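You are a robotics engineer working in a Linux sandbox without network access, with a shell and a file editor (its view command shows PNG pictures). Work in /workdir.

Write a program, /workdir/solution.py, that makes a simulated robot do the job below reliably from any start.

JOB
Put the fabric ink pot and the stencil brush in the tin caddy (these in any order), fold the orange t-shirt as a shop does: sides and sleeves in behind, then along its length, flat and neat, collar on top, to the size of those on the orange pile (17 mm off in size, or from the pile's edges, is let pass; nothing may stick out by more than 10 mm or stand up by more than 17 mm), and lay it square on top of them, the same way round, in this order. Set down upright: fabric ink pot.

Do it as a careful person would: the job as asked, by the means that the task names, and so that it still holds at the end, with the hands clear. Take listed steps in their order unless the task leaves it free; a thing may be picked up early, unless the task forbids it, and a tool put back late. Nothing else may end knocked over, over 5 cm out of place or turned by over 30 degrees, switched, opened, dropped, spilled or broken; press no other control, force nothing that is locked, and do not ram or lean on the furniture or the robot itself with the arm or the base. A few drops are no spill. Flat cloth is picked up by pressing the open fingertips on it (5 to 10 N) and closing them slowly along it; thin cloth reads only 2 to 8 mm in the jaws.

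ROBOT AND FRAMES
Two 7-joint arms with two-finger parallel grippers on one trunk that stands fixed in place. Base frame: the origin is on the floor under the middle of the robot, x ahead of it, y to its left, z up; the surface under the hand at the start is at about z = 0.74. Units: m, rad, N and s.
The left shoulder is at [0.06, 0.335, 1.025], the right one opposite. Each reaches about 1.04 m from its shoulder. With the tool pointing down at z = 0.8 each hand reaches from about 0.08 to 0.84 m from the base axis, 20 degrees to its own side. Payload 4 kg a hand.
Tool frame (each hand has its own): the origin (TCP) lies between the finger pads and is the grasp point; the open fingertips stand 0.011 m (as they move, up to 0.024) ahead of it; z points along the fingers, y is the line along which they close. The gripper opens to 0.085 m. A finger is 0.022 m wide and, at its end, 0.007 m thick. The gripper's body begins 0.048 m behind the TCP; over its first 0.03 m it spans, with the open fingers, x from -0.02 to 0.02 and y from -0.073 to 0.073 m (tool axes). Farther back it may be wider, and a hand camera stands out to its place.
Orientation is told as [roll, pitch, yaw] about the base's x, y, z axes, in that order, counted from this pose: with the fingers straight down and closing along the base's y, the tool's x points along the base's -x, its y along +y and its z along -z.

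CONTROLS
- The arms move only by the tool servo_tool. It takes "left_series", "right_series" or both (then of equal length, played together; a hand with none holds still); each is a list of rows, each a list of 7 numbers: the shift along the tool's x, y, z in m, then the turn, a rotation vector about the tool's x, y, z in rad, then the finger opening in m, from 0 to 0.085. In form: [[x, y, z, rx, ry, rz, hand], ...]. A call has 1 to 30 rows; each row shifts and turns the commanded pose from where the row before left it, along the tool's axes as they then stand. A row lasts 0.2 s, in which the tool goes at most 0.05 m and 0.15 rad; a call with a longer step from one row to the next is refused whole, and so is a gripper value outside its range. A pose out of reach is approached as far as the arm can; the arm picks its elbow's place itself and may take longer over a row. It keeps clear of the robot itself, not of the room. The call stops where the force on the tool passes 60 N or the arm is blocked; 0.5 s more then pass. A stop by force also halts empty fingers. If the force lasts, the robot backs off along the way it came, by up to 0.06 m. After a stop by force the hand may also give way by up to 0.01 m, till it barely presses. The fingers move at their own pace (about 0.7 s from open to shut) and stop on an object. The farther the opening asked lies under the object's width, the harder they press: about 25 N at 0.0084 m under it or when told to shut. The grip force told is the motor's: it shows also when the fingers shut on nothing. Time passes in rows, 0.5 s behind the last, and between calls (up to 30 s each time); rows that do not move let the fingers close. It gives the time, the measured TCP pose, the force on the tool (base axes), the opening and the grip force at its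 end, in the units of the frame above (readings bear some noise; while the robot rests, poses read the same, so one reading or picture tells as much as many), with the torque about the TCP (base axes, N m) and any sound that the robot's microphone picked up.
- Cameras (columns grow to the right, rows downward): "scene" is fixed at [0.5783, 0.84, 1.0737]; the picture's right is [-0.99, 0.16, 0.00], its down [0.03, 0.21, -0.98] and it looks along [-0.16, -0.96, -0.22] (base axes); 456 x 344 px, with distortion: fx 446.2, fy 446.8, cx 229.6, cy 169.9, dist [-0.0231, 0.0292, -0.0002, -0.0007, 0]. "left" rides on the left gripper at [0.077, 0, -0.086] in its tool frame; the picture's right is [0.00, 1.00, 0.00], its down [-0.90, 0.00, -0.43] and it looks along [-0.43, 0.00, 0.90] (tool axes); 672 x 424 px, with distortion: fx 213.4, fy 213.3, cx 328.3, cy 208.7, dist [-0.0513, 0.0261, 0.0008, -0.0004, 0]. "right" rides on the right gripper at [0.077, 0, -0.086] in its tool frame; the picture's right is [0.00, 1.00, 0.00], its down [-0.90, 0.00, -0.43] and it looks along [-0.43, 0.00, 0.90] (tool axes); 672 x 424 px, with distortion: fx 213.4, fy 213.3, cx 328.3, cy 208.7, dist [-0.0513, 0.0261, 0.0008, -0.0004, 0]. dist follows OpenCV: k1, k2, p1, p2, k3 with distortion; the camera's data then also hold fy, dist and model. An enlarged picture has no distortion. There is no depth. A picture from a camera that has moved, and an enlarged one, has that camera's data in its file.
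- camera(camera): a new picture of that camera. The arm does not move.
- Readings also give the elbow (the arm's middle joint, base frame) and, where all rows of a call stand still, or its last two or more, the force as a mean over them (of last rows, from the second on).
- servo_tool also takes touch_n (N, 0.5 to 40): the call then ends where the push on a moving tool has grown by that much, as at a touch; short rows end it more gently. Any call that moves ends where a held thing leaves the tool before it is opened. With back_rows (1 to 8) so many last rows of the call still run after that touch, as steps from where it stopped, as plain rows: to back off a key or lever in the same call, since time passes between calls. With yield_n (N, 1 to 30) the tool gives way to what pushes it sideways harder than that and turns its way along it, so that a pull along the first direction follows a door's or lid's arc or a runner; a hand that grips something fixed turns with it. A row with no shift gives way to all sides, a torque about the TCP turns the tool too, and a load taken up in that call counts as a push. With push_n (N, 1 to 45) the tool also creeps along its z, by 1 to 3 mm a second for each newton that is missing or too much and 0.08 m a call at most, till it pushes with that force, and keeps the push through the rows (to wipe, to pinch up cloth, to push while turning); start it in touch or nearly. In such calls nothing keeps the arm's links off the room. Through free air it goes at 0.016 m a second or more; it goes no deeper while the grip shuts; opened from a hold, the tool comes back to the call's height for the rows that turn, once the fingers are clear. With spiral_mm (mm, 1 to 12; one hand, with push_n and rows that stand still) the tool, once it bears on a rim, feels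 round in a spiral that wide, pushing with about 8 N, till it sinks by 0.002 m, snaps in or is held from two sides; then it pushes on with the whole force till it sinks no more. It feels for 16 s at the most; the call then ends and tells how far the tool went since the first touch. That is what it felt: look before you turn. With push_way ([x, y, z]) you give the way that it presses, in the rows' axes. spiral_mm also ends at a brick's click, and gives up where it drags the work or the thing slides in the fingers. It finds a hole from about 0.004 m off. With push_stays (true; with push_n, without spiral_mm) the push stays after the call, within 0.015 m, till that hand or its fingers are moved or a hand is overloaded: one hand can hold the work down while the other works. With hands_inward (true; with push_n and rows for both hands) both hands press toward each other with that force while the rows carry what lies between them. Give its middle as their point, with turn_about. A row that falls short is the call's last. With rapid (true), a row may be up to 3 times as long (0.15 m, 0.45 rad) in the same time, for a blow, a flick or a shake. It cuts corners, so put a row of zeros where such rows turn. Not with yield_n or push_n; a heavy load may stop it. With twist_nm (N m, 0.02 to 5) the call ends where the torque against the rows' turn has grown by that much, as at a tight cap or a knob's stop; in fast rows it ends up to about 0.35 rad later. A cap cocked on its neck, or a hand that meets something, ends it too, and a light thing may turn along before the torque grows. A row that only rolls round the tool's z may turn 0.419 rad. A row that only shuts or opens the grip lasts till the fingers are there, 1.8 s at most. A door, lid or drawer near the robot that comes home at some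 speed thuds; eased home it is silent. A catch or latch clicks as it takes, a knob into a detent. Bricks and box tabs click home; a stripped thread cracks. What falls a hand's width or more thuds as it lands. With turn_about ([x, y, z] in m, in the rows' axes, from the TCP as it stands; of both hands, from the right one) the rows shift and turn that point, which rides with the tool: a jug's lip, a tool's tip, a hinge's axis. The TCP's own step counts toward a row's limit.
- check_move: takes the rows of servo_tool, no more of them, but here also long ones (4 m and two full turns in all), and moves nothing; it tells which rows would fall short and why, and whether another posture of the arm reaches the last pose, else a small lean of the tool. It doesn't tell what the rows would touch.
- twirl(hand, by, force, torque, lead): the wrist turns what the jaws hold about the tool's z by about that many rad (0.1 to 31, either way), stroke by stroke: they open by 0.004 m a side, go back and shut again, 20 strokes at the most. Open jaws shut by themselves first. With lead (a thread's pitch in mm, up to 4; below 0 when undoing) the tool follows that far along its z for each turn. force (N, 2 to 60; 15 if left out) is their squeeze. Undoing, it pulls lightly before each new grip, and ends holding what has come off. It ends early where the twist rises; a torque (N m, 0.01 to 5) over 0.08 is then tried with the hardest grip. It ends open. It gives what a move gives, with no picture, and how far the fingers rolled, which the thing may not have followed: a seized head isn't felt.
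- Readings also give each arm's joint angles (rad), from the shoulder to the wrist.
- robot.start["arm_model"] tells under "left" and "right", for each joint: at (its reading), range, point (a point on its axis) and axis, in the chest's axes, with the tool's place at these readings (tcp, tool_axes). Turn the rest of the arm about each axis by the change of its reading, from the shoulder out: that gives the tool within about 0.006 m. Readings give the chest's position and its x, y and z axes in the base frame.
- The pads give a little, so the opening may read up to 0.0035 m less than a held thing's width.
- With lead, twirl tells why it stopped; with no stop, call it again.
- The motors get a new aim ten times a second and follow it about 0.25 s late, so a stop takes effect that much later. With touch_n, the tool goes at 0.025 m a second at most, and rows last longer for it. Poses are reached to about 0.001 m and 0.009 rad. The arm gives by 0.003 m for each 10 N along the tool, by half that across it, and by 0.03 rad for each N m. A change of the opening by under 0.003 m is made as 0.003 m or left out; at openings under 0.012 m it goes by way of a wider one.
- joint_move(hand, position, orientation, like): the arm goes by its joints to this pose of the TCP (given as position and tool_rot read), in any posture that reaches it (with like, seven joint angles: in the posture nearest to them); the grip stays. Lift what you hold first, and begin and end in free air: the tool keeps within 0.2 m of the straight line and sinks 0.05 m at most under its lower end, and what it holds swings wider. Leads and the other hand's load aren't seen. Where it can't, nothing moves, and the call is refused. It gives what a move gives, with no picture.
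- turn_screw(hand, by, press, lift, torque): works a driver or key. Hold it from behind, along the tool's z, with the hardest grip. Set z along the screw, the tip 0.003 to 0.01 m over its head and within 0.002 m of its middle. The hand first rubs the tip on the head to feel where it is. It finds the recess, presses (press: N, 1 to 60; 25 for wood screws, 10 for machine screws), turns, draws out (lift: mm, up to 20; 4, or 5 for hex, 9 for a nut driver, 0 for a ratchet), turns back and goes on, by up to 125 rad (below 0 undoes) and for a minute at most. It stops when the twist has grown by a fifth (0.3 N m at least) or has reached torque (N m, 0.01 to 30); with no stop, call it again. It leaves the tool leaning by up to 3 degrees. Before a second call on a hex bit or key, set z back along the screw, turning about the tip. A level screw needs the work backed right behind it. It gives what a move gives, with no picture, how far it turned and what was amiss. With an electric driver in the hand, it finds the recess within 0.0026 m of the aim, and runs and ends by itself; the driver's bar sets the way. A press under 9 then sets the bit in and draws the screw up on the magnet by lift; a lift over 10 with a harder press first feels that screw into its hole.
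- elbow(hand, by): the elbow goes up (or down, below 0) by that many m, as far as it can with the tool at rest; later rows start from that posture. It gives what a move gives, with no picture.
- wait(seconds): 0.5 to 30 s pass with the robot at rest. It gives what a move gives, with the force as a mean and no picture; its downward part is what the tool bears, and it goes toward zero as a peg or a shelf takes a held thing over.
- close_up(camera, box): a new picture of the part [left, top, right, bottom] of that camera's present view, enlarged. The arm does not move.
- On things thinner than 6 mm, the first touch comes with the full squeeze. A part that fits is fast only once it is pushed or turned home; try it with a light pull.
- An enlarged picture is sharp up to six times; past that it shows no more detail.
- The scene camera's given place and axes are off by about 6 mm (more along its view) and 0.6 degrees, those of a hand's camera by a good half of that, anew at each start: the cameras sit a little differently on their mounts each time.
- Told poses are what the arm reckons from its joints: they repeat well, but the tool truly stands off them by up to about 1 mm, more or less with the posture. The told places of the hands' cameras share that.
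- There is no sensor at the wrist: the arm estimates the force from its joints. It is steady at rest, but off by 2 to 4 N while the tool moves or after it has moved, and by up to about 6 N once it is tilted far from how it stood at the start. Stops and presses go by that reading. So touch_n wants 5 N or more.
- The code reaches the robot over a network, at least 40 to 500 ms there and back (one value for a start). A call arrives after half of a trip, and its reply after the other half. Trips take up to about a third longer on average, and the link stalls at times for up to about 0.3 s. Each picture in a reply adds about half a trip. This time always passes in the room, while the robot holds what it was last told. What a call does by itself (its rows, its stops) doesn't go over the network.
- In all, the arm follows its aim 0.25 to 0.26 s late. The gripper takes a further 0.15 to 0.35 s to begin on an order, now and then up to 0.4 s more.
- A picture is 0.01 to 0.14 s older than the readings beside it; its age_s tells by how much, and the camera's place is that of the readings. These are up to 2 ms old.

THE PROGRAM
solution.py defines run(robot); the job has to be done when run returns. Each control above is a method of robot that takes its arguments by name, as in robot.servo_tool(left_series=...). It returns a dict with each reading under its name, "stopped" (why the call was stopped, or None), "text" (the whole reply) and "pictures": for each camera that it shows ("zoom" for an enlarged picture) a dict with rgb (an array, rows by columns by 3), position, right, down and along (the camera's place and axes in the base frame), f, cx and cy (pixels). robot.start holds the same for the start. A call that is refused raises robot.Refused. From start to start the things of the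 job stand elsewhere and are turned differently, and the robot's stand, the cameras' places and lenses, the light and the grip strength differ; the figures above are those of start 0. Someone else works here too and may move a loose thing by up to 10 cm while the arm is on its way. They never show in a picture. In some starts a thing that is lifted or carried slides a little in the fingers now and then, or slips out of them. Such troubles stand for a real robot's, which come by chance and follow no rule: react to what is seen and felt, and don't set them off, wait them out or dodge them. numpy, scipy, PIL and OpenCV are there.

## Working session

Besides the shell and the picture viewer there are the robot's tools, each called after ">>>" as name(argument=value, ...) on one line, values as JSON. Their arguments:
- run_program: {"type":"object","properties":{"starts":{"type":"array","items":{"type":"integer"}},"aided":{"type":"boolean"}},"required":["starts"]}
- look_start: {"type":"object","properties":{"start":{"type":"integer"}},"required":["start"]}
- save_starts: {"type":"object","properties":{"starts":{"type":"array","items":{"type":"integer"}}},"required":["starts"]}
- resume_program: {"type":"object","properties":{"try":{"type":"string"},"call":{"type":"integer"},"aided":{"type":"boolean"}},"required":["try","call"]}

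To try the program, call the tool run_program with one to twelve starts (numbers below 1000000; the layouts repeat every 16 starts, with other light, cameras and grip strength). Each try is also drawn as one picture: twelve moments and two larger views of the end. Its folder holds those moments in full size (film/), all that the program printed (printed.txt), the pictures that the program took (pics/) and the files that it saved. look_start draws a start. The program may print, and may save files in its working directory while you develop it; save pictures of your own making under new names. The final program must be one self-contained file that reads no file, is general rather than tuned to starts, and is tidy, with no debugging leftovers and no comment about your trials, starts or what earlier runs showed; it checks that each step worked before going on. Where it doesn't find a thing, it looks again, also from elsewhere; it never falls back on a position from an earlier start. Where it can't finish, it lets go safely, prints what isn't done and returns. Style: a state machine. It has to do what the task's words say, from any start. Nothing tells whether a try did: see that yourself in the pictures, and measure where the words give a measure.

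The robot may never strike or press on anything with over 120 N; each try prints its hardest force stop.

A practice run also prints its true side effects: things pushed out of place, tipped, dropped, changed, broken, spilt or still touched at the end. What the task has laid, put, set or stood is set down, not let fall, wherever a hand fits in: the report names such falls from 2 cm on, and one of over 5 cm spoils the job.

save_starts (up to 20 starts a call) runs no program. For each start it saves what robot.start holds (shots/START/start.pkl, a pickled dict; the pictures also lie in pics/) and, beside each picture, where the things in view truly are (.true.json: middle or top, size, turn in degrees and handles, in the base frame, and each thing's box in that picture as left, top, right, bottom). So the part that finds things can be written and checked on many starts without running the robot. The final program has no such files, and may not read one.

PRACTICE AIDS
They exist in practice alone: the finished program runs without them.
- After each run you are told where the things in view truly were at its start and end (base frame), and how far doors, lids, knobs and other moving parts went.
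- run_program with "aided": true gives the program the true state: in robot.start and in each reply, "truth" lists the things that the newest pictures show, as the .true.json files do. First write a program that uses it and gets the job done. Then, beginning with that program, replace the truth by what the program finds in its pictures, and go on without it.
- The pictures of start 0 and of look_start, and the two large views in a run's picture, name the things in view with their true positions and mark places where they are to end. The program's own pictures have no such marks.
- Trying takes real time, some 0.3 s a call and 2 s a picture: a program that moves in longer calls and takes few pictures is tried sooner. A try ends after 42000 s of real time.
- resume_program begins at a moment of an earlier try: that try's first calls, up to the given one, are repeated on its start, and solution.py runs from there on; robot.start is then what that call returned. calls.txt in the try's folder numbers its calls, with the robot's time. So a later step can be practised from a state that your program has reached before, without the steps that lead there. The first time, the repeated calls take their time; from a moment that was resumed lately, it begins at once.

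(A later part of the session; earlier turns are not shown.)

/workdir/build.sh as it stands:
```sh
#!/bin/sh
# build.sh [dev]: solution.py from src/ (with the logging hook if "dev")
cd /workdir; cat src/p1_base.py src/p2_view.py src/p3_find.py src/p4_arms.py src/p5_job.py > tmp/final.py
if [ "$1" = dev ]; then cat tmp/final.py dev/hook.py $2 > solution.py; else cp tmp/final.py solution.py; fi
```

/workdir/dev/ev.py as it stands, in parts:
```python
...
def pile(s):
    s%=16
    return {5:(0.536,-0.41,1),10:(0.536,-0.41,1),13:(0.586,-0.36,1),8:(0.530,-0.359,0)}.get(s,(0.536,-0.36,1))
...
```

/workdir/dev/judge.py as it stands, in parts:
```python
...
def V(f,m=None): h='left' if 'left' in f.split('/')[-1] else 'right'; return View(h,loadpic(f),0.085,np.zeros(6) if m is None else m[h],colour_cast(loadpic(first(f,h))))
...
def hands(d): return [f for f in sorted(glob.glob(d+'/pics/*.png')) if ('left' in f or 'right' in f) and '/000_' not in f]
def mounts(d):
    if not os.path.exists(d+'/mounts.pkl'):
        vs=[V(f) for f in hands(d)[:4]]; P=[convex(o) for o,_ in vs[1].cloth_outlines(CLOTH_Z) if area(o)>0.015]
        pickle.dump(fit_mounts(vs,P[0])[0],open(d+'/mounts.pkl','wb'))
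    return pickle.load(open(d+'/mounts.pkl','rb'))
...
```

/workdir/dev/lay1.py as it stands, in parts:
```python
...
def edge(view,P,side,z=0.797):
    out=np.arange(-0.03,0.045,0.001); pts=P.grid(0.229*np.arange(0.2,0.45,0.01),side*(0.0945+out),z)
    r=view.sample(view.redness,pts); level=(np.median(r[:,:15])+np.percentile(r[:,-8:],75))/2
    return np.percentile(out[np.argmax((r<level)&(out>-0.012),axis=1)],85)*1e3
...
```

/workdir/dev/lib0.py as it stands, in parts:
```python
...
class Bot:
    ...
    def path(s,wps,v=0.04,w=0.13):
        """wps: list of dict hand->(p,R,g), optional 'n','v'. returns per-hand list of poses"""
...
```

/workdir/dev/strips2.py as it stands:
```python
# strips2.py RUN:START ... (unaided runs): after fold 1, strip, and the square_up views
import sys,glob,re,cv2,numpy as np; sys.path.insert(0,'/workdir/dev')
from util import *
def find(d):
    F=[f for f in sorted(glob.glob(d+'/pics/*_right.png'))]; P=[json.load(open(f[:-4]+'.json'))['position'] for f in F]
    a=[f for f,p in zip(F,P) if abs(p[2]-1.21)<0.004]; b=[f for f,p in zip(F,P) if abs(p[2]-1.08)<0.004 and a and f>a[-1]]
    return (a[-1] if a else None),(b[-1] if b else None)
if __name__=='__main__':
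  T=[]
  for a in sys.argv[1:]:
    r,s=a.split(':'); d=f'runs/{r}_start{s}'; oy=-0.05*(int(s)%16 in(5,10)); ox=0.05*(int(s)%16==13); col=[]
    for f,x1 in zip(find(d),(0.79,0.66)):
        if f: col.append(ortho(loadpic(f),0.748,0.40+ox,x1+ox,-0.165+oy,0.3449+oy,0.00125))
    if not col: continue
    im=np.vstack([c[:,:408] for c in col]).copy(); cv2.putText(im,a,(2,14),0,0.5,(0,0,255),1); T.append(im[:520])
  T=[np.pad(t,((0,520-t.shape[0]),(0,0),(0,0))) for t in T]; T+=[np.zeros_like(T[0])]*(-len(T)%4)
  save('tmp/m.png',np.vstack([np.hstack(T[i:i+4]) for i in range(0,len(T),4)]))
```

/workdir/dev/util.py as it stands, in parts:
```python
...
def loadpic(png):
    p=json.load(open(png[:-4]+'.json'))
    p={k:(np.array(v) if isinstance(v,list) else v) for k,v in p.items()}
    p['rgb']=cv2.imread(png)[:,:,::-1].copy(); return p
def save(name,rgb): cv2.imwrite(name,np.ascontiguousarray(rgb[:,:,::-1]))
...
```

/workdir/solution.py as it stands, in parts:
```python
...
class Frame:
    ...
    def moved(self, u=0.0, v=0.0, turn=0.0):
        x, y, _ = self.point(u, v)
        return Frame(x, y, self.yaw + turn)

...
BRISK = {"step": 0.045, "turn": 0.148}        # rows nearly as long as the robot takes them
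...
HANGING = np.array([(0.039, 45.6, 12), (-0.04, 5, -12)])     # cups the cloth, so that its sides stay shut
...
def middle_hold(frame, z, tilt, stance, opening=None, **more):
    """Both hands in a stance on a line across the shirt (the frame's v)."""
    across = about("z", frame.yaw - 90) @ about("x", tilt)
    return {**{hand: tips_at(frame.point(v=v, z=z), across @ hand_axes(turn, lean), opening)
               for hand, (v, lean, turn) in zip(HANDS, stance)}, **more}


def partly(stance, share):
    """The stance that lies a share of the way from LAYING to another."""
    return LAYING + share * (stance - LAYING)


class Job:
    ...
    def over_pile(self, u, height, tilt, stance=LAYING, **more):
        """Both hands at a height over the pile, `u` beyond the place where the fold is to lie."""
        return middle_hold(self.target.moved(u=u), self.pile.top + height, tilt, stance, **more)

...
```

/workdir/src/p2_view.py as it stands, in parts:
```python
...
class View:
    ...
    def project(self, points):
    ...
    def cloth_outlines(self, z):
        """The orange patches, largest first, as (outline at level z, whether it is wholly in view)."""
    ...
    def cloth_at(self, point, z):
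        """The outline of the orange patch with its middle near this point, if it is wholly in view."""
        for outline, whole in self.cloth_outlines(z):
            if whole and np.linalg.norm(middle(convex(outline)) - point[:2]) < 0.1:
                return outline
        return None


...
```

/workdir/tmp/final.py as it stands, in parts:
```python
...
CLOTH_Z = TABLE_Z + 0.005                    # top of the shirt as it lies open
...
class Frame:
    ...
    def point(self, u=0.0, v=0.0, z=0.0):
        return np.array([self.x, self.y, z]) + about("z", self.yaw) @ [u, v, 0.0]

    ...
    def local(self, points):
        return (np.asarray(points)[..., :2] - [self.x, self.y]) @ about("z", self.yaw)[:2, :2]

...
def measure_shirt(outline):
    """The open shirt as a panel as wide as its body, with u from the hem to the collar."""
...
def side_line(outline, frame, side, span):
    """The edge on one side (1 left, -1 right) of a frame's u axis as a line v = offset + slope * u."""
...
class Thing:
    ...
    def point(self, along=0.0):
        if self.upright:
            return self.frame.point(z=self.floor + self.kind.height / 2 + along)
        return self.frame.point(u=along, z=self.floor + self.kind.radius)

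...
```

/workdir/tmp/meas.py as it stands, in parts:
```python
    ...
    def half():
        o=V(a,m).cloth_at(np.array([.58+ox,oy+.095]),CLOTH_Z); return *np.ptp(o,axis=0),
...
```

```bash
cd /workdir && cat > tmp/e.py <<'E'
import sys; sys.path.insert(0,'dev'); from ed import *
job('''        self.target = pile.moved(0.0165 - self.pile.length / 2, 0.0065, turn=0.5)''',
    '''        self.target = pile.moved(0.0185 - self.pile.length / 2, 0.0065, turn=0.5)''')
job('''        All is done in one go, as the sides creep open while the shirt hangs.
''','''        All is done in one go, as the sides creep open while the shirt hangs. It lands a little too far
        and is drawn back, which smooths its lower half.
''')
job('''middle_hold(pile.moved(0.085, 0.011, 30), top + 0.222, 10, HANGING, **BRISK),
                       self.over_pile(0.2, 0.218, 26, HANGING, **BRISK),
                       self.over_pile(0.155, 0.163, 24, partly(HANGING, 0.8)),
                       self.over_pile(0.025, 0.043, 17,''','''middle_hold(pile.moved(0.1, 0.011, 30), top + 0.222, 10, HANGING, **BRISK),
                       self.over_pile(0.228, 0.218, 26, HANGING, **BRISK),
                       self.over_pile(0.183, 0.163, 24, partly(HANGING, 0.8)),
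                       self.over_pile(0.039, 0.043, 17,''')
E
python3 tmp/e.py && ./build.sh && python3 dev/offline.py 0 5 13 2>&1 | tail -12; awk 'length>130' solution.py | wc -l; python3 -m pyflakes solution.py 2>&1 | head; rm -rf tmp/src_046; cp -r src tmp/src_046
```

```text
  release        t=221 rq6=0.128 | l [ 0.4  1.1 -0.9  1.6  1.5  0.3 -0.4] r [ 0.4  0.5  0.5  2.2  0.4  0.3 -2. ]
layout 0 t=230 ['r90/15', 'r51/15']
  pinch_first_si t=135 arm=0.154 | l [ 0.3  1.2 -0.5  0.6  0.8  1.1  2.5] r [ 0.8  0.6 -0.1  1.6  0.3  0.8 -1.1]
  draw_onto_pile t=211 arm=0.138 | l [ 1.   1.1 -0.6  0.8  1.3  0.9 -1.7] r [-0.   0.6 -0.1  1.4  0.5  1.1 -0.5]
  turn_onto_pile t=217 arm=0.139 grip=0.018 rq6=0.124 | l [ 0.6  1.1 -0.7  1.4  1.6  0.3 -0.6] r [-0.1  0.4  0.2  2.3  0.1  0.1 -1.4]
  release        t=220 rq6=0.124 | l [ 0.5  1.1 -0.9  1.4  1.3  0.3 -0.2] r [ 0.2  0.5  0.5  2.2  0.4  0.3 -1.8]
layout 5 t=229 ['r90/15', 'r47/15']
  pinch_first_si t=168 arm=0.145 | l [ 0.2  1.2 -0.5  0.6  0.8  1.   2.5] r [ 0.8  0.7 -0.1  1.4  0.4  0.9 -1.2]
  pinch_first_si t=170 arm=0.150 | l [ 0.2  1.3 -0.5  0.7  0.8  0.8  2.4] r [ 0.9  0.9 -0.1  1.5  0.4  0.7 -1.2]
  draw_onto_pile t=243 arm=0.148 | l [ 0.8  1.1 -0.6  0.9  1.4  0.8 -1.7] r [ 0.1  0.8 -0.1  1.2  0.5  1.2 -0.5]
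  turn_onto_pile t=249 arm=0.142 grip=0.018 step=0.305 | l [ 0.4  1.1 -0.8  1.4  1.5  0.2 -0.3] r [ 0.1  0.5  0.2  2.2  0.2  0.2 -1.7]
layout 13 t=262 ['r90/15', 'l-17/15', 'r-25/15']
0
python3.13: No module named pyflakes
```

>>> run_program(starts=[700,701,702,703,704,705,706,707,708,709,710,711], aided=false)

```text
start 700: the program ran to its end; ended at 280 s after 112 calls; force stops 0; side effects: none; picture: runs/046_start700/film.png
truly, at the start (base frame, m): fabric ink pot middle [0.56, -0.204, 0.766], turned -90.0 degrees; tin caddy top [0.735, -0.365, 0.743], turned -90.0 degrees; stencil brush middle [0.536, 0.324, 0.752], turned -72.0 degrees; orange t-shirt middle [0.646, -0.005, 0.742], its own corners (two of the hem, then the upper outer ends) [[0.415, 0.161, 0.742], [0.415, -0.172, 0.742], [0.761, -0.258, 0.743], [0.761, 0.247, 0.743]], the middle of its top edge [0.849, -0.005, 0.742], 100% lying open; folded orange t-shirt middle [0.536, -0.36, 0.771], turned -89.0 degrees; folded orange t-shirt middle [0.535, -0.368, 0.75], turned -91.0 degrees; tin caddy middle [0.735, -0.365, 0.755], turned -90.0 degrees
truly, at the end (base frame, m): fabric ink pot middle [0.754, -0.402, 0.77], turned 171.0 degrees; tin caddy top [0.735, -0.365, 0.743], turned -90.0 degrees; stencil brush middle [0.737, -0.332, 0.756], turned -50.0 degrees; orange t-shirt middle [0.524, -0.362, 0.797], its own corners (two of the hem, then the upper outer ends) [[0.597, -0.339, 0.797], [0.597, -0.392, 0.79], [0.591, -0.321, 0.81], [0.569, -0.42, 0.802]], the middle of its top edge [0.638, -0.362, 0.783], 28% lying open; folded orange t-shirt middle [0.536, -0.36, 0.771], turned -89.0 degrees; folded orange t-shirt middle [0.535, -0.368, 0.75], turned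 -91.0 degrees; tin caddy middle [0.735, -0.365, 0.755], turned -90.0 degrees
The job is done.

start 701: the program ran to its end; ended at 308 s after 115 calls; force stops 0; side effects: none; picture: runs/046_start701/film.png
truly, at the start (base frame, m): fabric ink pot middle [0.578, -0.208, 0.766], turned -85.0 degrees; tin caddy top [0.785, -0.365, 0.743], turned -90.0 degrees; stencil brush middle [0.535, 0.266, 0.752], turned -17.0 degrees; orange t-shirt middle [0.696, -0.005, 0.742], its own corners (two of the hem, then the upper outer ends) [[0.465, 0.162, 0.742], [0.465, -0.171, 0.742], [0.811, -0.257, 0.743], [0.811, 0.247, 0.743]], the middle of its top edge [0.899, -0.005, 0.742], 100% lying open; folded orange t-shirt middle [0.586, -0.36, 0.771], turned -89.0 degrees; folded orange t-shirt middle [0.585, -0.368, 0.75], turned -91.0 degrees; checked napkin middle [0.657, 0.469, 0.76], its own corners [[0.756, 0.527, 0.741], [0.702, 0.406, 0.741], [0.702, 0.416, 0.756], [0.543, 0.545, 0.741]], 28% lying open; tin caddy middle [0.785, -0.365, 0.755], turned -90.0 degrees
truly, at the end (base frame, m): fabric ink pot middle [0.801, -0.401, 0.77], turned -177.0 degrees; tin caddy top [0.785, -0.365, 0.743], turned -90.0 degrees; stencil brush middle [0.786, -0.329, 0.756], turned 127.0 degrees; orange t-shirt middle [0.582, -0.357, 0.795], its own corners (two of the hem, then the upper outer ends) [[0.677, -0.317, 0.786], [0.652, -0.384, 0.788], [0.658, -0.319, 0.793], [0.624, -0.401, 0.802]], the middle of its top edge [0.696, -0.349, 0.783], 28% lying open; folded orange t-shirt middle [0.586, -0.36, 0.771], turned -89.0 degrees; folded orange t-shirt middle [0.585, -0.368, 0.75], turned -91.0 degrees; tin caddy middle [0.785, -0.365,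 0.755], turned -90.0 degrees
The job is done.

start 702: the program ran to its end; ended at 310 s after 112 calls; force stops 0; side effects: none; picture: runs/046_start702/film.png
truly, at the start (base frame, m): fabric ink pot middle [0.481, -0.212, 0.766], turned -94.0 degrees; tin caddy top [0.735, -0.365, 0.743], turned -90.0 degrees; stencil brush middle [0.523, 0.214, 0.752], turned 153.0 degrees; orange t-shirt middle [0.646, -0.005, 0.742], its own corners (two of the hem, then the upper outer ends) [[0.415, 0.161, 0.742], [0.415, -0.172, 0.742], [0.761, -0.258, 0.743], [0.761, 0.247, 0.743]], the middle of its top edge [0.849, -0.005, 0.742], 100% lying open; folded orange t-shirt middle [0.536, -0.36, 0.771], turned -89.0 degrees; folded orange t-shirt middle [0.535, -0.368, 0.75], turned -91.0 degrees; tin caddy middle [0.735, -0.365, 0.755], turned -90.0 degrees
truly, at the end (base frame, m): fabric ink pot middle [0.76, -0.404, 0.77], turned 177.0 degrees; tin caddy top [0.735, -0.365, 0.743], turned -90.0 degrees; stencil brush middle [0.734, -0.333, 0.756], turned -52.0 degrees; orange t-shirt middle [0.526, -0.356, 0.797], its own corners (two of the hem, then the upper outer ends) [[0.618, -0.32, 0.788], [0.604, -0.398, 0.785], [0.586, -0.312, 0.808], [0.569, -0.364, 0.788]], the middle of its top edge [0.645, -0.355, 0.783], 29% lying open; folded orange t-shirt middle [0.536, -0.36, 0.771], turned -89.0 degrees; folded orange t-shirt middle [0.535, -0.368, 0.75], turned -91.0 degrees; tin caddy middle [0.735, -0.365, 0.755], turned -90.0 degrees; checked napkin middle [0.607, 0.469, 0.76], its own corners [[0.706, 0.527, 0.741], [0.653, 0.406, 0.741], [0.652, 0.416, 0.756], [0.493, 0.545, 0.741]], 28% lying open
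The job is done.

start 703: the program ran to its end; ended at 327 s after 118 calls; force stops 0; side effects: none; picture: runs/046_start703/film.png
truly, at the start (base frame, m): fabric ink pot middle [0.513, -0.206, 0.766], turned -102.0 degrees; tin caddy top [0.735, -0.365, 0.743], turned -90.0 degrees; stencil brush middle [0.615, 0.241, 0.752], turned -26.0 degrees; orange t-shirt middle [0.646, -0.005, 0.742], its own corners (two of the hem, then the upper outer ends) [[0.415, 0.161, 0.742], [0.415, -0.172, 0.742], [0.761, -0.258, 0.743], [0.761, 0.247, 0.743]], the middle of its top edge [0.849, -0.005, 0.742], 100% lying open; folded orange t-shirt middle [0.536, -0.36, 0.771], turned -89.0 degrees; folded orange t-shirt middle [0.535, -0.368, 0.75], turned -91.0 degrees; checked napkin middle [0.607, 0.469, 0.76], its own corners [[0.706, 0.527, 0.741], [0.653, 0.406, 0.741], [0.652, 0.416, 0.756], [0.493, 0.545, 0.741]], 28% lying open; tin caddy middle [0.735, -0.365, 0.755], turned -90.0 degrees
truly, at the end (base frame, m): fabric ink pot middle [0.756, -0.404, 0.77], turned 164.0 degrees; tin caddy top [0.735, -0.365, 0.743], turned -90.0 degrees; stencil brush middle [0.735, -0.332, 0.756], turned -51.0 degrees; orange t-shirt middle [0.524, -0.353, 0.795], its own corners (two of the hem, then the upper outer ends) [[0.62, -0.272, 0.785], [0.607, -0.38, 0.793], [0.591, -0.308, 0.799], [0.584, -0.395, 0.8]], the middle of its top edge [0.635, -0.345, 0.784], 28% lying open; folded orange t-shirt middle [0.536, -0.36, 0.771], turned -89.0 degrees; folded orange t-shirt middle [0.535, -0.368, 0.75], turned -91.0 degrees; tin caddy middle [0.735, -0.365, 0.755], turned -90.0 degrees
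The job is done.

start 704: the program ran to its end; ended at 292 s after 114 calls; force stops 0; side effects: none; picture: runs/046_start704/film.png
truly, at the start (base frame, m): fabric ink pot middle [0.51, -0.214, 0.766], turned -98.0 degrees; tin caddy top [0.735, -0.365, 0.743], turned -90.0 degrees; stencil brush middle [0.545, 0.254, 0.787], turned -113.0 degrees; orange t-shirt middle [0.646, -0.005, 0.742], its own corners (two of the hem, then the upper outer ends) [[0.415, 0.162, 0.742], [0.415, -0.171, 0.742], [0.761, -0.257, 0.743], [0.761, 0.247, 0.743]], the middle of its top edge [0.849, -0.005, 0.742], 100% lying open; folded orange t-shirt middle [0.536, -0.36, 0.771], turned -89.0 degrees; folded orange t-shirt middle [0.535, -0.368, 0.75], turned -91.0 degrees; tin caddy middle [0.735, -0.365, 0.755], turned -90.0 degrees
truly, at the end (base frame, m): fabric ink pot middle [0.751, -0.396, 0.77], turned 62.0 degrees; tin caddy top [0.735, -0.365, 0.743], turned -90.0 degrees; stencil brush middle [0.757, -0.327, 0.791], turned -168.0 degrees; orange t-shirt middle [0.522, -0.361, 0.796], its own corners (two of the hem, then the upper outer ends) [[0.591, -0.321, 0.785], [0.601, -0.406, 0.786], [0.586, -0.308, 0.798], [0.578, -0.415, 0.801]], the middle of its top edge [0.634, -0.361, 0.783], 27% lying open; folded orange t-shirt middle [0.536, -0.36, 0.771], turned -89.0 degrees; folded orange t-shirt middle [0.535, -0.368, 0.75], turned -91.0 degrees; tin caddy middle [0.735, -0.365, 0.755], turned -90.0 degrees
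The job is done.

start 705: the program ran to its end; ended at 319 s after 115 calls; force stops 0; side effects: none; picture: runs/046_start705/film.png
truly, at the start (base frame, m): fabric ink pot middle [0.573, -0.209, 0.766], turned -89.0 degrees; tin caddy top [0.735, -0.365, 0.743], turned -90.0 degrees; stencil brush middle [0.595, 0.273, 0.787], turned -57.0 degrees; orange t-shirt middle [0.646, -0.005, 0.742], its own corners (two of the hem, then the upper outer ends) [[0.415, 0.162, 0.742], [0.415, -0.171, 0.742], [0.761, -0.257, 0.743], [0.761, 0.247, 0.743]], the middle of its top edge [0.849, -0.005, 0.742], 100% lying open; folded orange t-shirt middle [0.536, -0.36, 0.771], turned -89.0 degrees; folded orange t-shirt middle [0.535, -0.368, 0.75], turned -91.0 degrees; tin caddy middle [0.735, -0.365, 0.755], turned -90.0 degrees
truly, at the end (base frame, m): fabric ink pot middle [0.754, -0.398, 0.77], turned 179.0 degrees; tin caddy top [0.735, -0.365, 0.743], turned -90.0 degrees; stencil brush middle [0.759, -0.326, 0.791], turned 138.0 degrees; orange t-shirt middle [0.523, -0.361, 0.797], its own corners (two of the hem, then the upper outer ends) [[0.611, -0.322, 0.787], [0.586, -0.425, 0.797], [0.593, -0.332, 0.806], [0.58, -0.363, 0.785]], the middle of its top edge [0.637, -0.368, 0.786], 29% lying open; folded orange t-shirt middle [0.536, -0.36, 0.771], turned -89.0 degrees; folded orange t-shirt middle [0.535, -0.368, 0.75], turned -91.0 degrees; tin caddy middle [0.735, -0.365, 0.755], turned -90.0 degrees
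The job is done.

start 706: the program ran to its end; ended at 245 s after 98 calls; force stops 0; side effects: none; picture: runs/046_start706/film.png
truly, at the start (base frame, m): fabric ink pot middle [0.564, -0.206, 0.766], turned -87.0 degrees; tin caddy top [0.735, -0.365, 0.743], turned -90.0 degrees; stencil brush middle [0.5, 0.181, 0.787], turned -96.0 degrees; orange t-shirt middle [0.646, -0.005, 0.742], its own corners (two of the hem, then the upper outer ends) [[0.415, 0.162, 0.742], [0.415, -0.171, 0.742], [0.761, -0.257, 0.743], [0.761, 0.247, 0.743]], the middle of its top edge [0.849, -0.005, 0.742], 100% lying open; folded orange t-shirt middle [0.536, -0.36, 0.771], turned -89.0 degrees; folded orange t-shirt middle [0.535, -0.368, 0.75], turned -91.0 degrees; tin caddy middle [0.735, -0.365, 0.755], turned -90.0 degrees
truly, at the end (base frame, m): fabric ink pot middle [0.753, -0.398, 0.77], turned -178.0 degrees; tin caddy top [0.735, -0.365, 0.743], turned -90.0 degrees; stencil brush middle [0.756, -0.326, 0.791], turned -146.0 degrees; orange t-shirt middle [0.526, -0.356, 0.795], its own corners (two of the hem, then the upper outer ends) [[0.604, -0.305, 0.786], [0.616, -0.395, 0.786], [0.593, -0.305, 0.803], [0.588, -0.399, 0.795]], the middle of its top edge [0.644, -0.36, 0.783], 29% lying open; folded orange t-shirt middle [0.536, -0.36, 0.771], turned -89.0 degrees; folded orange t-shirt middle [0.535, -0.368, 0.75], turned -91.0 degrees; tin caddy middle [0.735, -0.365, 0.755], turned -90.0 degrees; checked napkin middle [0.607, 0.469, 0.76], its own corners [[0.706, 0.527, 0.741], [0.652, 0.406, 0.741], [0.652, 0.416, 0.756], [0.493, 0.545, 0.741]], 28% lying open
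The job is done.

start 707: the program ran to its end; ended at 272 s after 113 calls; force stops 0; side effects: none; picture: runs/046_start707/film.png
truly, at the start (base frame, m): fabric ink pot middle [0.559, -0.208, 0.766], turned -77.0 degrees; tin caddy top [0.735, -0.365, 0.743], turned -90.0 degrees; stencil brush middle [0.562, 0.296, 0.752], turned 133.0 degrees; orange t-shirt middle [0.646, -0.005, 0.742], its own corners (two of the hem, then the upper outer ends) [[0.415, 0.161, 0.742], [0.415, -0.172, 0.742], [0.761, -0.258, 0.743], [0.761, 0.247, 0.743]], the middle of its top edge [0.849, -0.005, 0.742], 100% lying open; folded orange t-shirt middle [0.536, -0.36, 0.771], turned -89.0 degrees; folded orange t-shirt middle [0.535, -0.368, 0.75], turned -91.0 degrees; tin caddy middle [0.735, -0.365, 0.755], turned -90.0 degrees
truly, at the end (base frame, m): fabric ink pot middle [0.756, -0.398, 0.77], turned -166.0 degrees; tin caddy top [0.735, -0.365, 0.743], turned -90.0 degrees; stencil brush middle [0.734, -0.332, 0.756], turned -52.0 degrees; orange t-shirt middle [0.521, -0.363, 0.795], its own corners (two of the hem, then the upper outer ends) [[0.619, -0.308, 0.786], [0.599, -0.417, 0.783], [0.576, -0.308, 0.803], [0.56, -0.42, 0.799]], the middle of its top edge [0.637, -0.378, 0.783], 28% lying open; folded orange t-shirt middle [0.536, -0.36, 0.771], turned -89.0 degrees; folded orange t-shirt middle [0.535, -0.368, 0.75], turned -91.0 degrees; tin caddy middle [0.735, -0.365, 0.755], turned -90.0 degrees
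The job is done.

start 708: the program ran to its end; ended at 260 s after 95 calls; force stops 0; side effects: none; picture: runs/046_start708/film.png
truly, at the start (base frame, m): fabric ink pot middle [0.505, -0.214, 0.766], turned -80.0 degrees; tin caddy top [0.735, -0.365, 0.743], turned -90.0 degrees; stencil brush middle [0.465, 0.197, 0.787], turned -119.0 degrees; orange t-shirt middle [0.646, -0.005, 0.742], its own corners (two of the hem, then the upper outer ends) [[0.415, 0.161, 0.742], [0.415, -0.172, 0.742], [0.761, -0.258, 0.743], [0.761, 0.247, 0.743]], the middle of its top edge [0.849, -0.005, 0.742], 100% lying open; folded orange t-shirt middle [0.536, -0.36, 0.771], turned -89.0 degrees; folded orange t-shirt middle [0.535, -0.368, 0.75], turned -91.0 degrees; tin caddy middle [0.735, -0.365, 0.755], turned -90.0 degrees
truly, at the end (base frame, m): fabric ink pot middle [0.754, -0.399, 0.77], turned -172.0 degrees; tin caddy top [0.735, -0.365, 0.743], turned -90.0 degrees; stencil brush middle [0.762, -0.328, 0.791], turned -172.0 degrees; orange t-shirt middle [0.523, -0.354, 0.797], its own corners (two of the hem, then the upper outer ends) [[0.618, -0.319, 0.787], [0.605, -0.427, 0.785], [0.587, -0.304, 0.805], [0.564, -0.423, 0.798]], the middle of its top edge [0.637, -0.334, 0.783], 28% lying open; folded orange t-shirt middle [0.536, -0.36, 0.771], turned -89.0 degrees; folded orange t-shirt middle [0.535, -0.368, 0.75], turned -91.0 degrees; tin caddy middle [0.735, -0.365, 0.755], turned -90.0 degrees
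The job is done.

start 709: the program ran to its end; ended at 208 s after 91 calls; force stops 0; side effects: none; picture: runs/046_start709/film.png
truly, at the start (base frame, m): fabric ink pot middle [0.499, -0.257, 0.766], turned -91.0 degrees; tin caddy top [0.735, -0.415, 0.743], turned -90.0 degrees; stencil brush middle [0.542, 0.18, 0.787], turned -120.0 degrees; orange t-shirt middle [0.646, -0.055, 0.742], its own corners (two of the hem, then the upper outer ends) [[0.415, 0.111, 0.742], [0.415, -0.222, 0.742], [0.761, -0.308, 0.743], [0.761, 0.197, 0.743]], the middle of its top edge [0.849, -0.055, 0.742], 100% lying open; folded orange t-shirt middle [0.536, -0.41, 0.771], turned -89.0 degrees; folded orange t-shirt middle [0.535, -0.418, 0.75], turned -91.0 degrees; tin caddy middle [0.735, -0.415, 0.755], turned -90.0 degrees
truly, at the end (base frame, m): fabric ink pot middle [0.755, -0.449, 0.77], turned 177.0 degrees; tin caddy top [0.735, -0.415, 0.743], turned -90.0 degrees; stencil brush middle [0.761, -0.378, 0.791], turned 78.0 degrees; orange t-shirt middle [0.539, 0.061, 0.744], its own corners (two of the hem, then the upper outer ends) [[0.476, -0.178, 0.742], [0.677, -0.163, 0.743], [0.749, 0.188, 0.745], [0.582, 0.164, 0.741]], the middle of its top edge [0.494, 0.259, 0.742], 76% lying open; checked napkin middle [0.607, 0.419, 0.76], its own corners [[0.706, 0.477, 0.741], [0.653, 0.356, 0.741], [0.652, 0.366, 0.756], [0.493, 0.495, 0.741]], 28% lying open
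pinch_second_side: the first side is not folded in neatly
Not done: fold the t-shirt; lay it square on the pile.

start 710: the program ran to its end; ended at 359 s after 120 calls; force stops 0; side effects: none; picture: runs/046_start710/film.png
truly, at the start (base frame, m): fabric ink pot middle [0.48, -0.206, 0.766], turned -82.0 degrees; tin caddy top [0.735, -0.365, 0.743], turned -90.0 degrees; stencil brush middle [0.587, 0.257, 0.787], turned -116.0 degrees; orange t-shirt middle [0.646, -0.005, 0.742], its own corners (two of the hem, then the upper outer ends) [[0.415, 0.161, 0.742], [0.415, -0.172, 0.742], [0.761, -0.258, 0.743], [0.761, 0.247, 0.743]], the middle of its top edge [0.849, -0.005, 0.742], 100% lying open; folded orange t-shirt middle [0.536, -0.36, 0.771], turned -89.0 degrees; folded orange t-shirt middle [0.535, -0.368, 0.75], turned -91.0 degrees; tin caddy middle [0.735, -0.365, 0.755], turned -90.0 degrees; checked napkin middle [0.607, 0.469, 0.76], its own corners [[0.706, 0.527, 0.741], [0.653, 0.406, 0.741], [0.652, 0.416, 0.756], [0.493, 0.545, 0.741]], 28% lying open
truly, at the end (base frame, m): fabric ink pot middle [0.752, -0.397, 0.77], turned -173.0 degrees; tin caddy top [0.735, -0.365, 0.743], turned -90.0 degrees; stencil brush middle [0.758, -0.329, 0.791], turned 80.0 degrees; orange t-shirt middle [0.523, -0.356, 0.798], its own corners (two of the hem, then the upper outer ends) [[0.589, -0.28, 0.786], [0.595, -0.401, 0.788], [0.584, -0.297, 0.8], [0.566, -0.398, 0.801]], the middle of its top edge [0.636, -0.355, 0.787], 27% lying open; folded orange t-shirt middle [0.536, -0.36, 0.771], turned -89.0 degrees; folded orange t-shirt middle [0.535, -0.368, 0.75], turned -91.0 degrees; tin caddy middle [0.735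, -0.365, 0.755], turned -90.0 degrees
The job is done.

start 711: the program ran to its end; ended at 261 s after 95 calls; force stops 0; side effects: none; picture: runs/046_start711/film.png
truly, at the start (base frame, m): fabric ink pot middle [0.48, -0.207, 0.766], turned -101.0 degrees; tin caddy top [0.735, -0.365, 0.743], turned -90.0 degrees; stencil brush middle [0.573, 0.186, 0.787], turned -126.0 degrees; orange t-shirt middle [0.646, -0.005, 0.742], its own corners (two of the hem, then the upper outer ends) [[0.415, 0.162, 0.742], [0.415, -0.171, 0.742], [0.761, -0.257, 0.743], [0.761, 0.247, 0.743]], the middle of its top edge [0.849, -0.005, 0.742], 100% lying open; folded orange t-shirt middle [0.536, -0.36, 0.771], turned -89.0 degrees; folded orange t-shirt middle [0.535, -0.368, 0.75], turned -91.0 degrees; tin caddy middle [0.735, -0.365, 0.755], turned -90.0 degrees; checked napkin middle [0.607, 0.469, 0.76], its own corners [[0.706, 0.527, 0.741], [0.652, 0.406, 0.741], [0.652, 0.416, 0.756], [0.493, 0.545, 0.741]], 28% lying open
truly, at the end (base frame, m): fabric ink pot middle [0.754, -0.398, 0.77], turned 167.0 degrees; tin caddy top [0.735, -0.365, 0.743], turned -90.0 degrees; stencil brush middle [0.759, -0.327, 0.791], turned -170.0 degrees; orange t-shirt middle [0.521, -0.356, 0.796], its own corners (two of the hem, then the upper outer ends) [[0.617, -0.303, 0.786], [0.612, -0.422, 0.786], [0.562, -0.295, 0.803], [0.549, -0.41, 0.794]], the middle of its top edge [0.637, -0.355, 0.783], 28% lying open; folded orange t-shirt middle [0.536, -0.36, 0.771], turned -89.0 degrees; folded orange t-shirt middle [0.535, -0.368, 0.75], turned -91.0 degrees; tin caddy middle [0.735, -0.365, 0.755], turned -90.0 degrees
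The job is done.
```

```bash
cd /workdir; python3 dev/judge.py 046 2>/dev/null; grep -c . runs/046_start709/calls.txt; tail -22 runs/046_start709/calls.txt | cut -c1-200; ls runs/046_start709 runs/046_start709/film
```

```text
046_start700       outline L  -3 R +10 far  +0 near  +1 size 195x231 | The job is done.
046_start701       outline L  +9 R  +2 far  +3 near  -7 size 200x225 | box L +15 R  +8 far  +8 near  -1 size 211x236 | The job is done.
046_start702       outline L  +1 R  +3 far  +6 near  +0 size 193x235 | box L  +9 R  +7 far  +8 near  +5 size 205x242 | The job is done.
046_start703       outline L +14 R  -4 far  +4 near  +2 size 199x235 | box L -41 R -17 far -12 near -35 size 132x182 | The job is done.
046_start704       outline L  -1 R  +1 far  -2 near  +3 size 189x230 | box L  +4 R  +7 far  +2 near  +9 size 199x240 | The job is done.
046_start705       outline L  -2 R +12 far  -1 near  +3 size 199x231 | The job is done.
046_start706       outline L  +7 R  -0 far  +0 near  -1 size 195x228 | The job is done.
046_start707       outline L  -7 R +11 far  +1 near  +7 size 193x237 | box L  -6 R +14 far -55 near  +9 size 197x183 | The job is done.
046_start708       outline L  +2 R  -7 far  +3 near  +1 size 185x233 | The job is done.
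046_start709       outline L +20 R -21 far -18 near  -9 size 188x202 | pinch_second_side: the first side is not folded in neatly / Not done: fold the t-shirt; lay it square on the pile.
046_start710       outline L  +1 R  -3 far  -0 near  -4 size 186x225 | box L  +5 R  -1 far  +5 near  +4 size 192x238 | The job is done.
046_start711       outline L  -2 R  +2 far  +3 near  -2 size 189x230 | box L  +2 R  +3 far +12 near  +3 size 194x244 | The job is done.
91
70 144.5 s camera
71 147.0 s servo_tool
72 150.2 s servo_tool
73 151.8 s servo_tool
74 153.8 s servo_tool
75 155.4 s servo_tool
76 155.5 s camera
77 159.8 s joint_move
78 161.2 s servo_tool
79 161.3 s camera
80 164.0 s joint_move
81 170.5 s joint_move
82 175.2 s joint_move
83 177.0 s servo_tool
84 186.2 s servo_tool
85 192.8 s servo_tool
86 193.6 s servo_tool
87 198.8 s servo_tool
88 202.6 s servo_tool
89 206.2 s servo_tool
90 206.3 s camera
91 207.9 s wait
runs/046_start709:
calls.txt
film
film.png
mounts.pkl
pics
printed.txt
solution.py

runs/046_start709/film:
00_0s.png
01_15s.png
02_33s.png
03_45s.png
04_67s.png
05_78s.png
06_97s.png
07_112s.png
08_138s.png
09_155s.png
10_186s.png
11_208s.png
```

View /workdir/tmp/m.png

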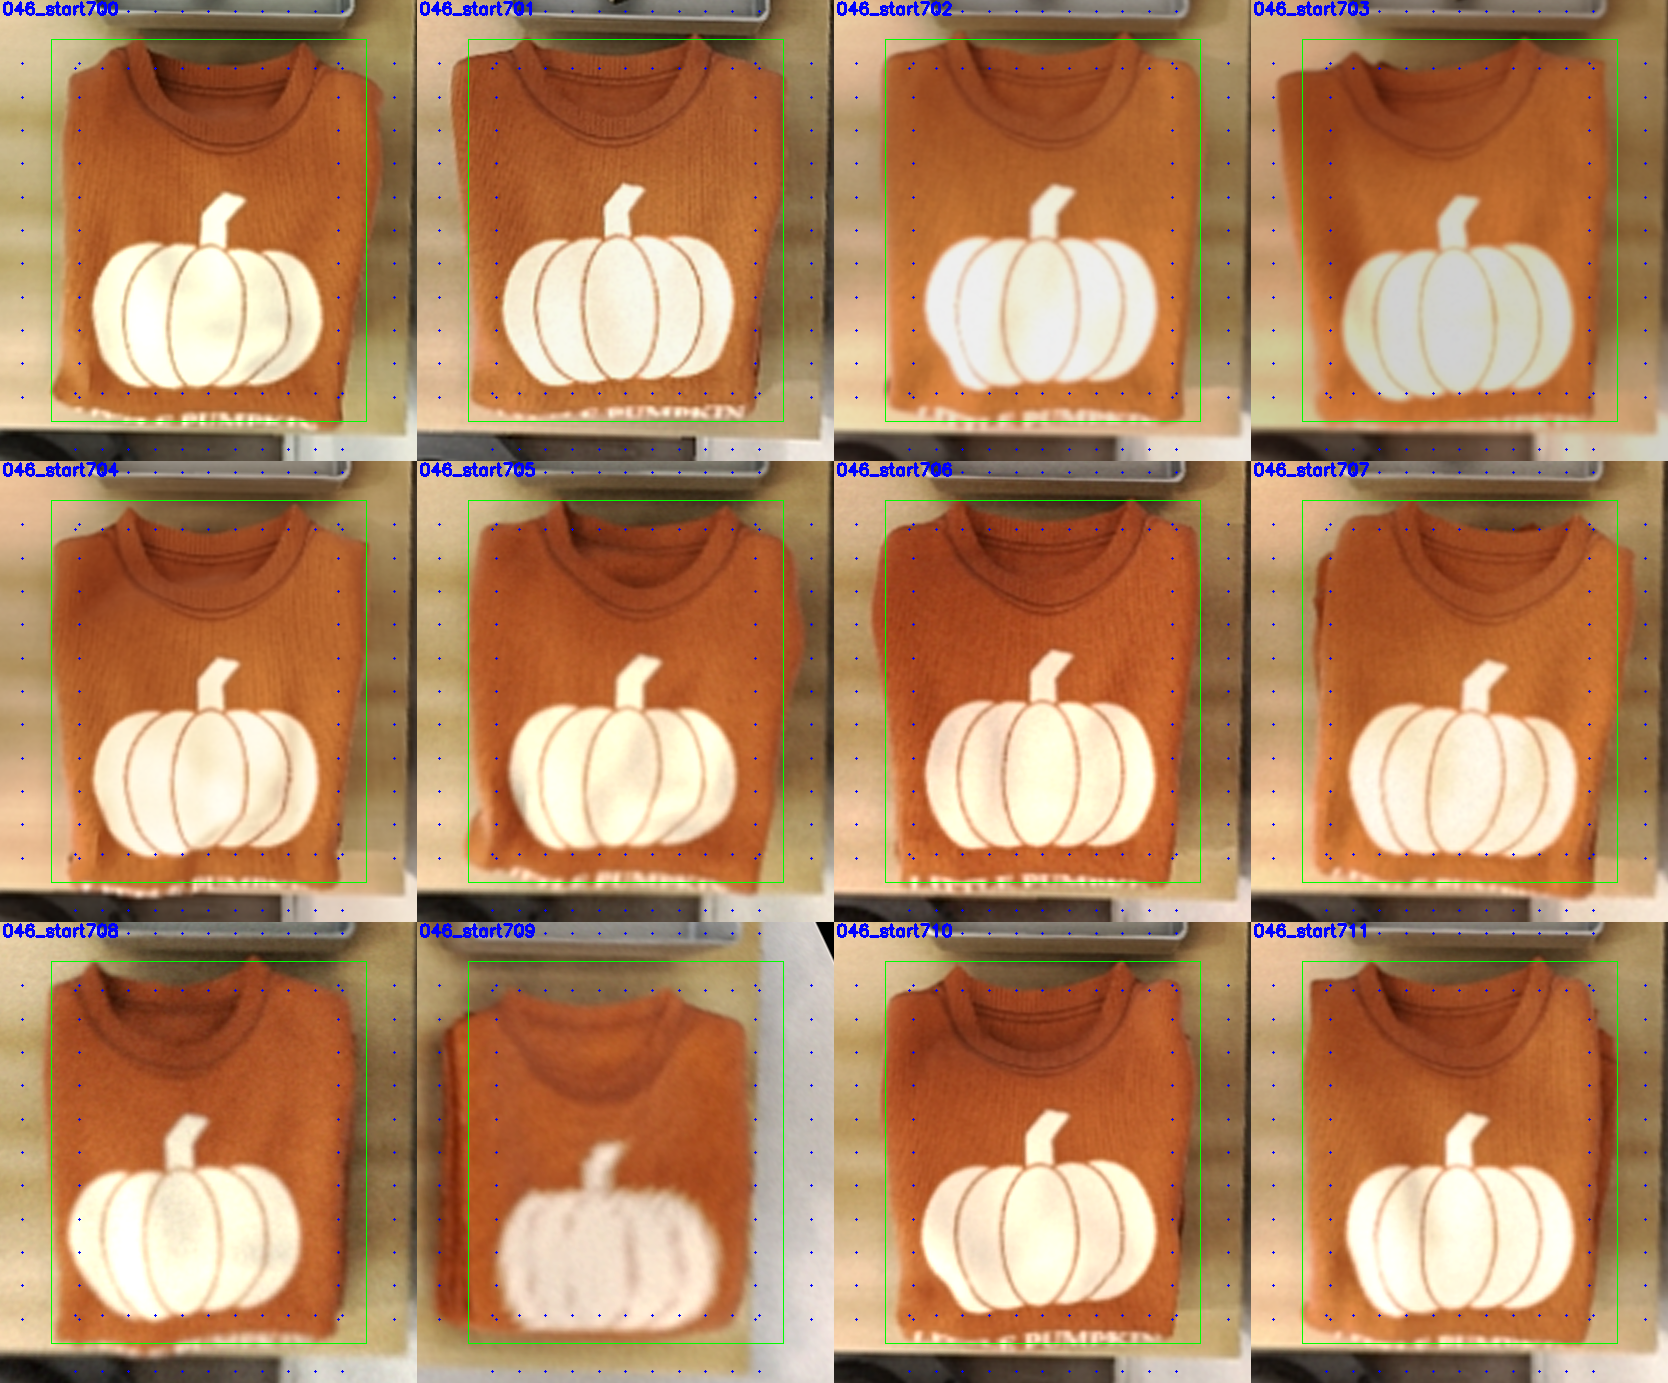

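View /workdir/runs/046_start709/film.png

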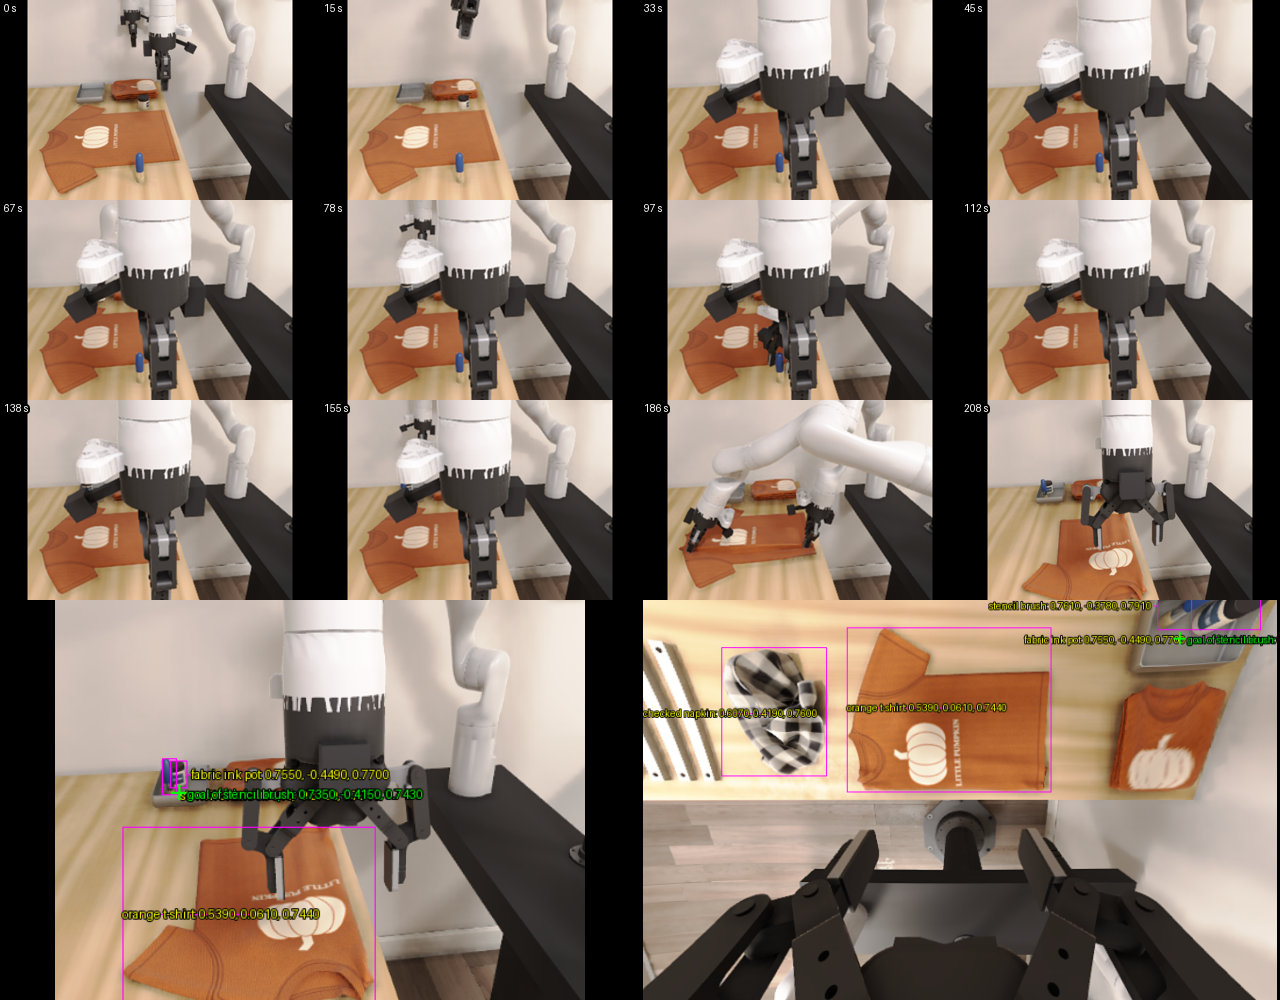

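```bash
cd /workdir && cat > tmp/v2.py <<'E'
import sys; sys.path.insert(0,'dev')
from judge import *
d='runs/046_start709'; m=mounts(d); F=hands(d); T=[]
sh=measure_shirt(V(F[-2],m).cloth_at(np.array([.64,-.11]),CLOTH_Z)); print(sh)
for f in F[-2:]:
    v=V(f,m); im=cv2.resize(loadpic(f)['rgb'],None,fx=2,fy=2,interpolation=cv2.INTER_CUBIC)
    for o,w in v.cloth_outlines(CLOTH_Z): cv2.polylines(im,[(2*v.project(np.c_[o,np.full(len(o),CLOTH_Z)])+.5).astype(np.int32)],True,(0,0,255) if w else (255,0,255),1)
    T.append(im[:480])
save('tmp/v.png',np.vstack(T))
hem=sh.foot; aside=-.41+.455-hem.y; L=hem.moved(.105,aside,turn=90); o=v.cloth_at(L.point(v=-.06),CLOTH_Z)
offset, slope = side_line(o, L, 1, (-0.18, 0.16)); edge=L.moved(v=offset,turn=np.degrees(slope)); u,w=edge.local(o).T
h=np.median(u[(u<-.1)&(w<-.02)&(w>-.185)]); print(offset,slope,w.max(),u.max(),h,u.min(),u.max()-h,sh.length)
E
python3 tmp/v2.py
```

```text
Panel(frame=Frame(x=np.float64(0.6385678352869085), y=np.float64(-0.06039919957729029), yaw=np.float64(-0.32409898936748505)), length=np.float64(0.44026406923834893), width=np.float64(0.32493110627721894), top=0.745)
0.07875215814414208 -0.15658475554851017 0.04735713049307391 0.23697649006070803 -0.20227177072657873 -0.22348199235818547 0.43924826078728674 0.44026406923834893
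```

View /workdir/tmp/v.png

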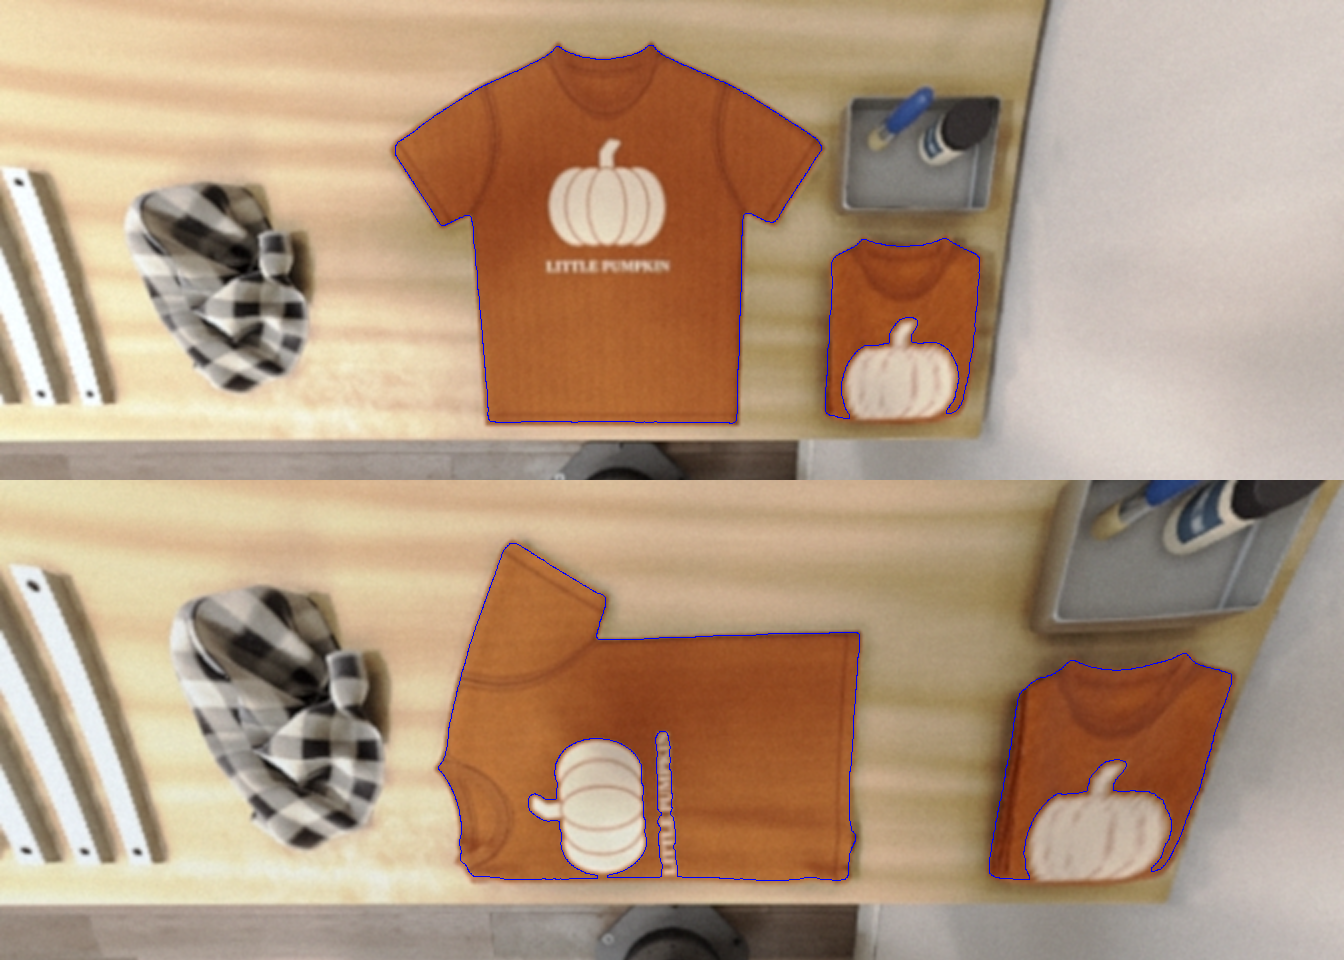

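```bash
cd /workdir && python3 dev/strips2.py $(for s in 700 701 702 703 704 705 706 707 708 709 710 711; do echo 046:$s; done)
```

```text
(no output)
```

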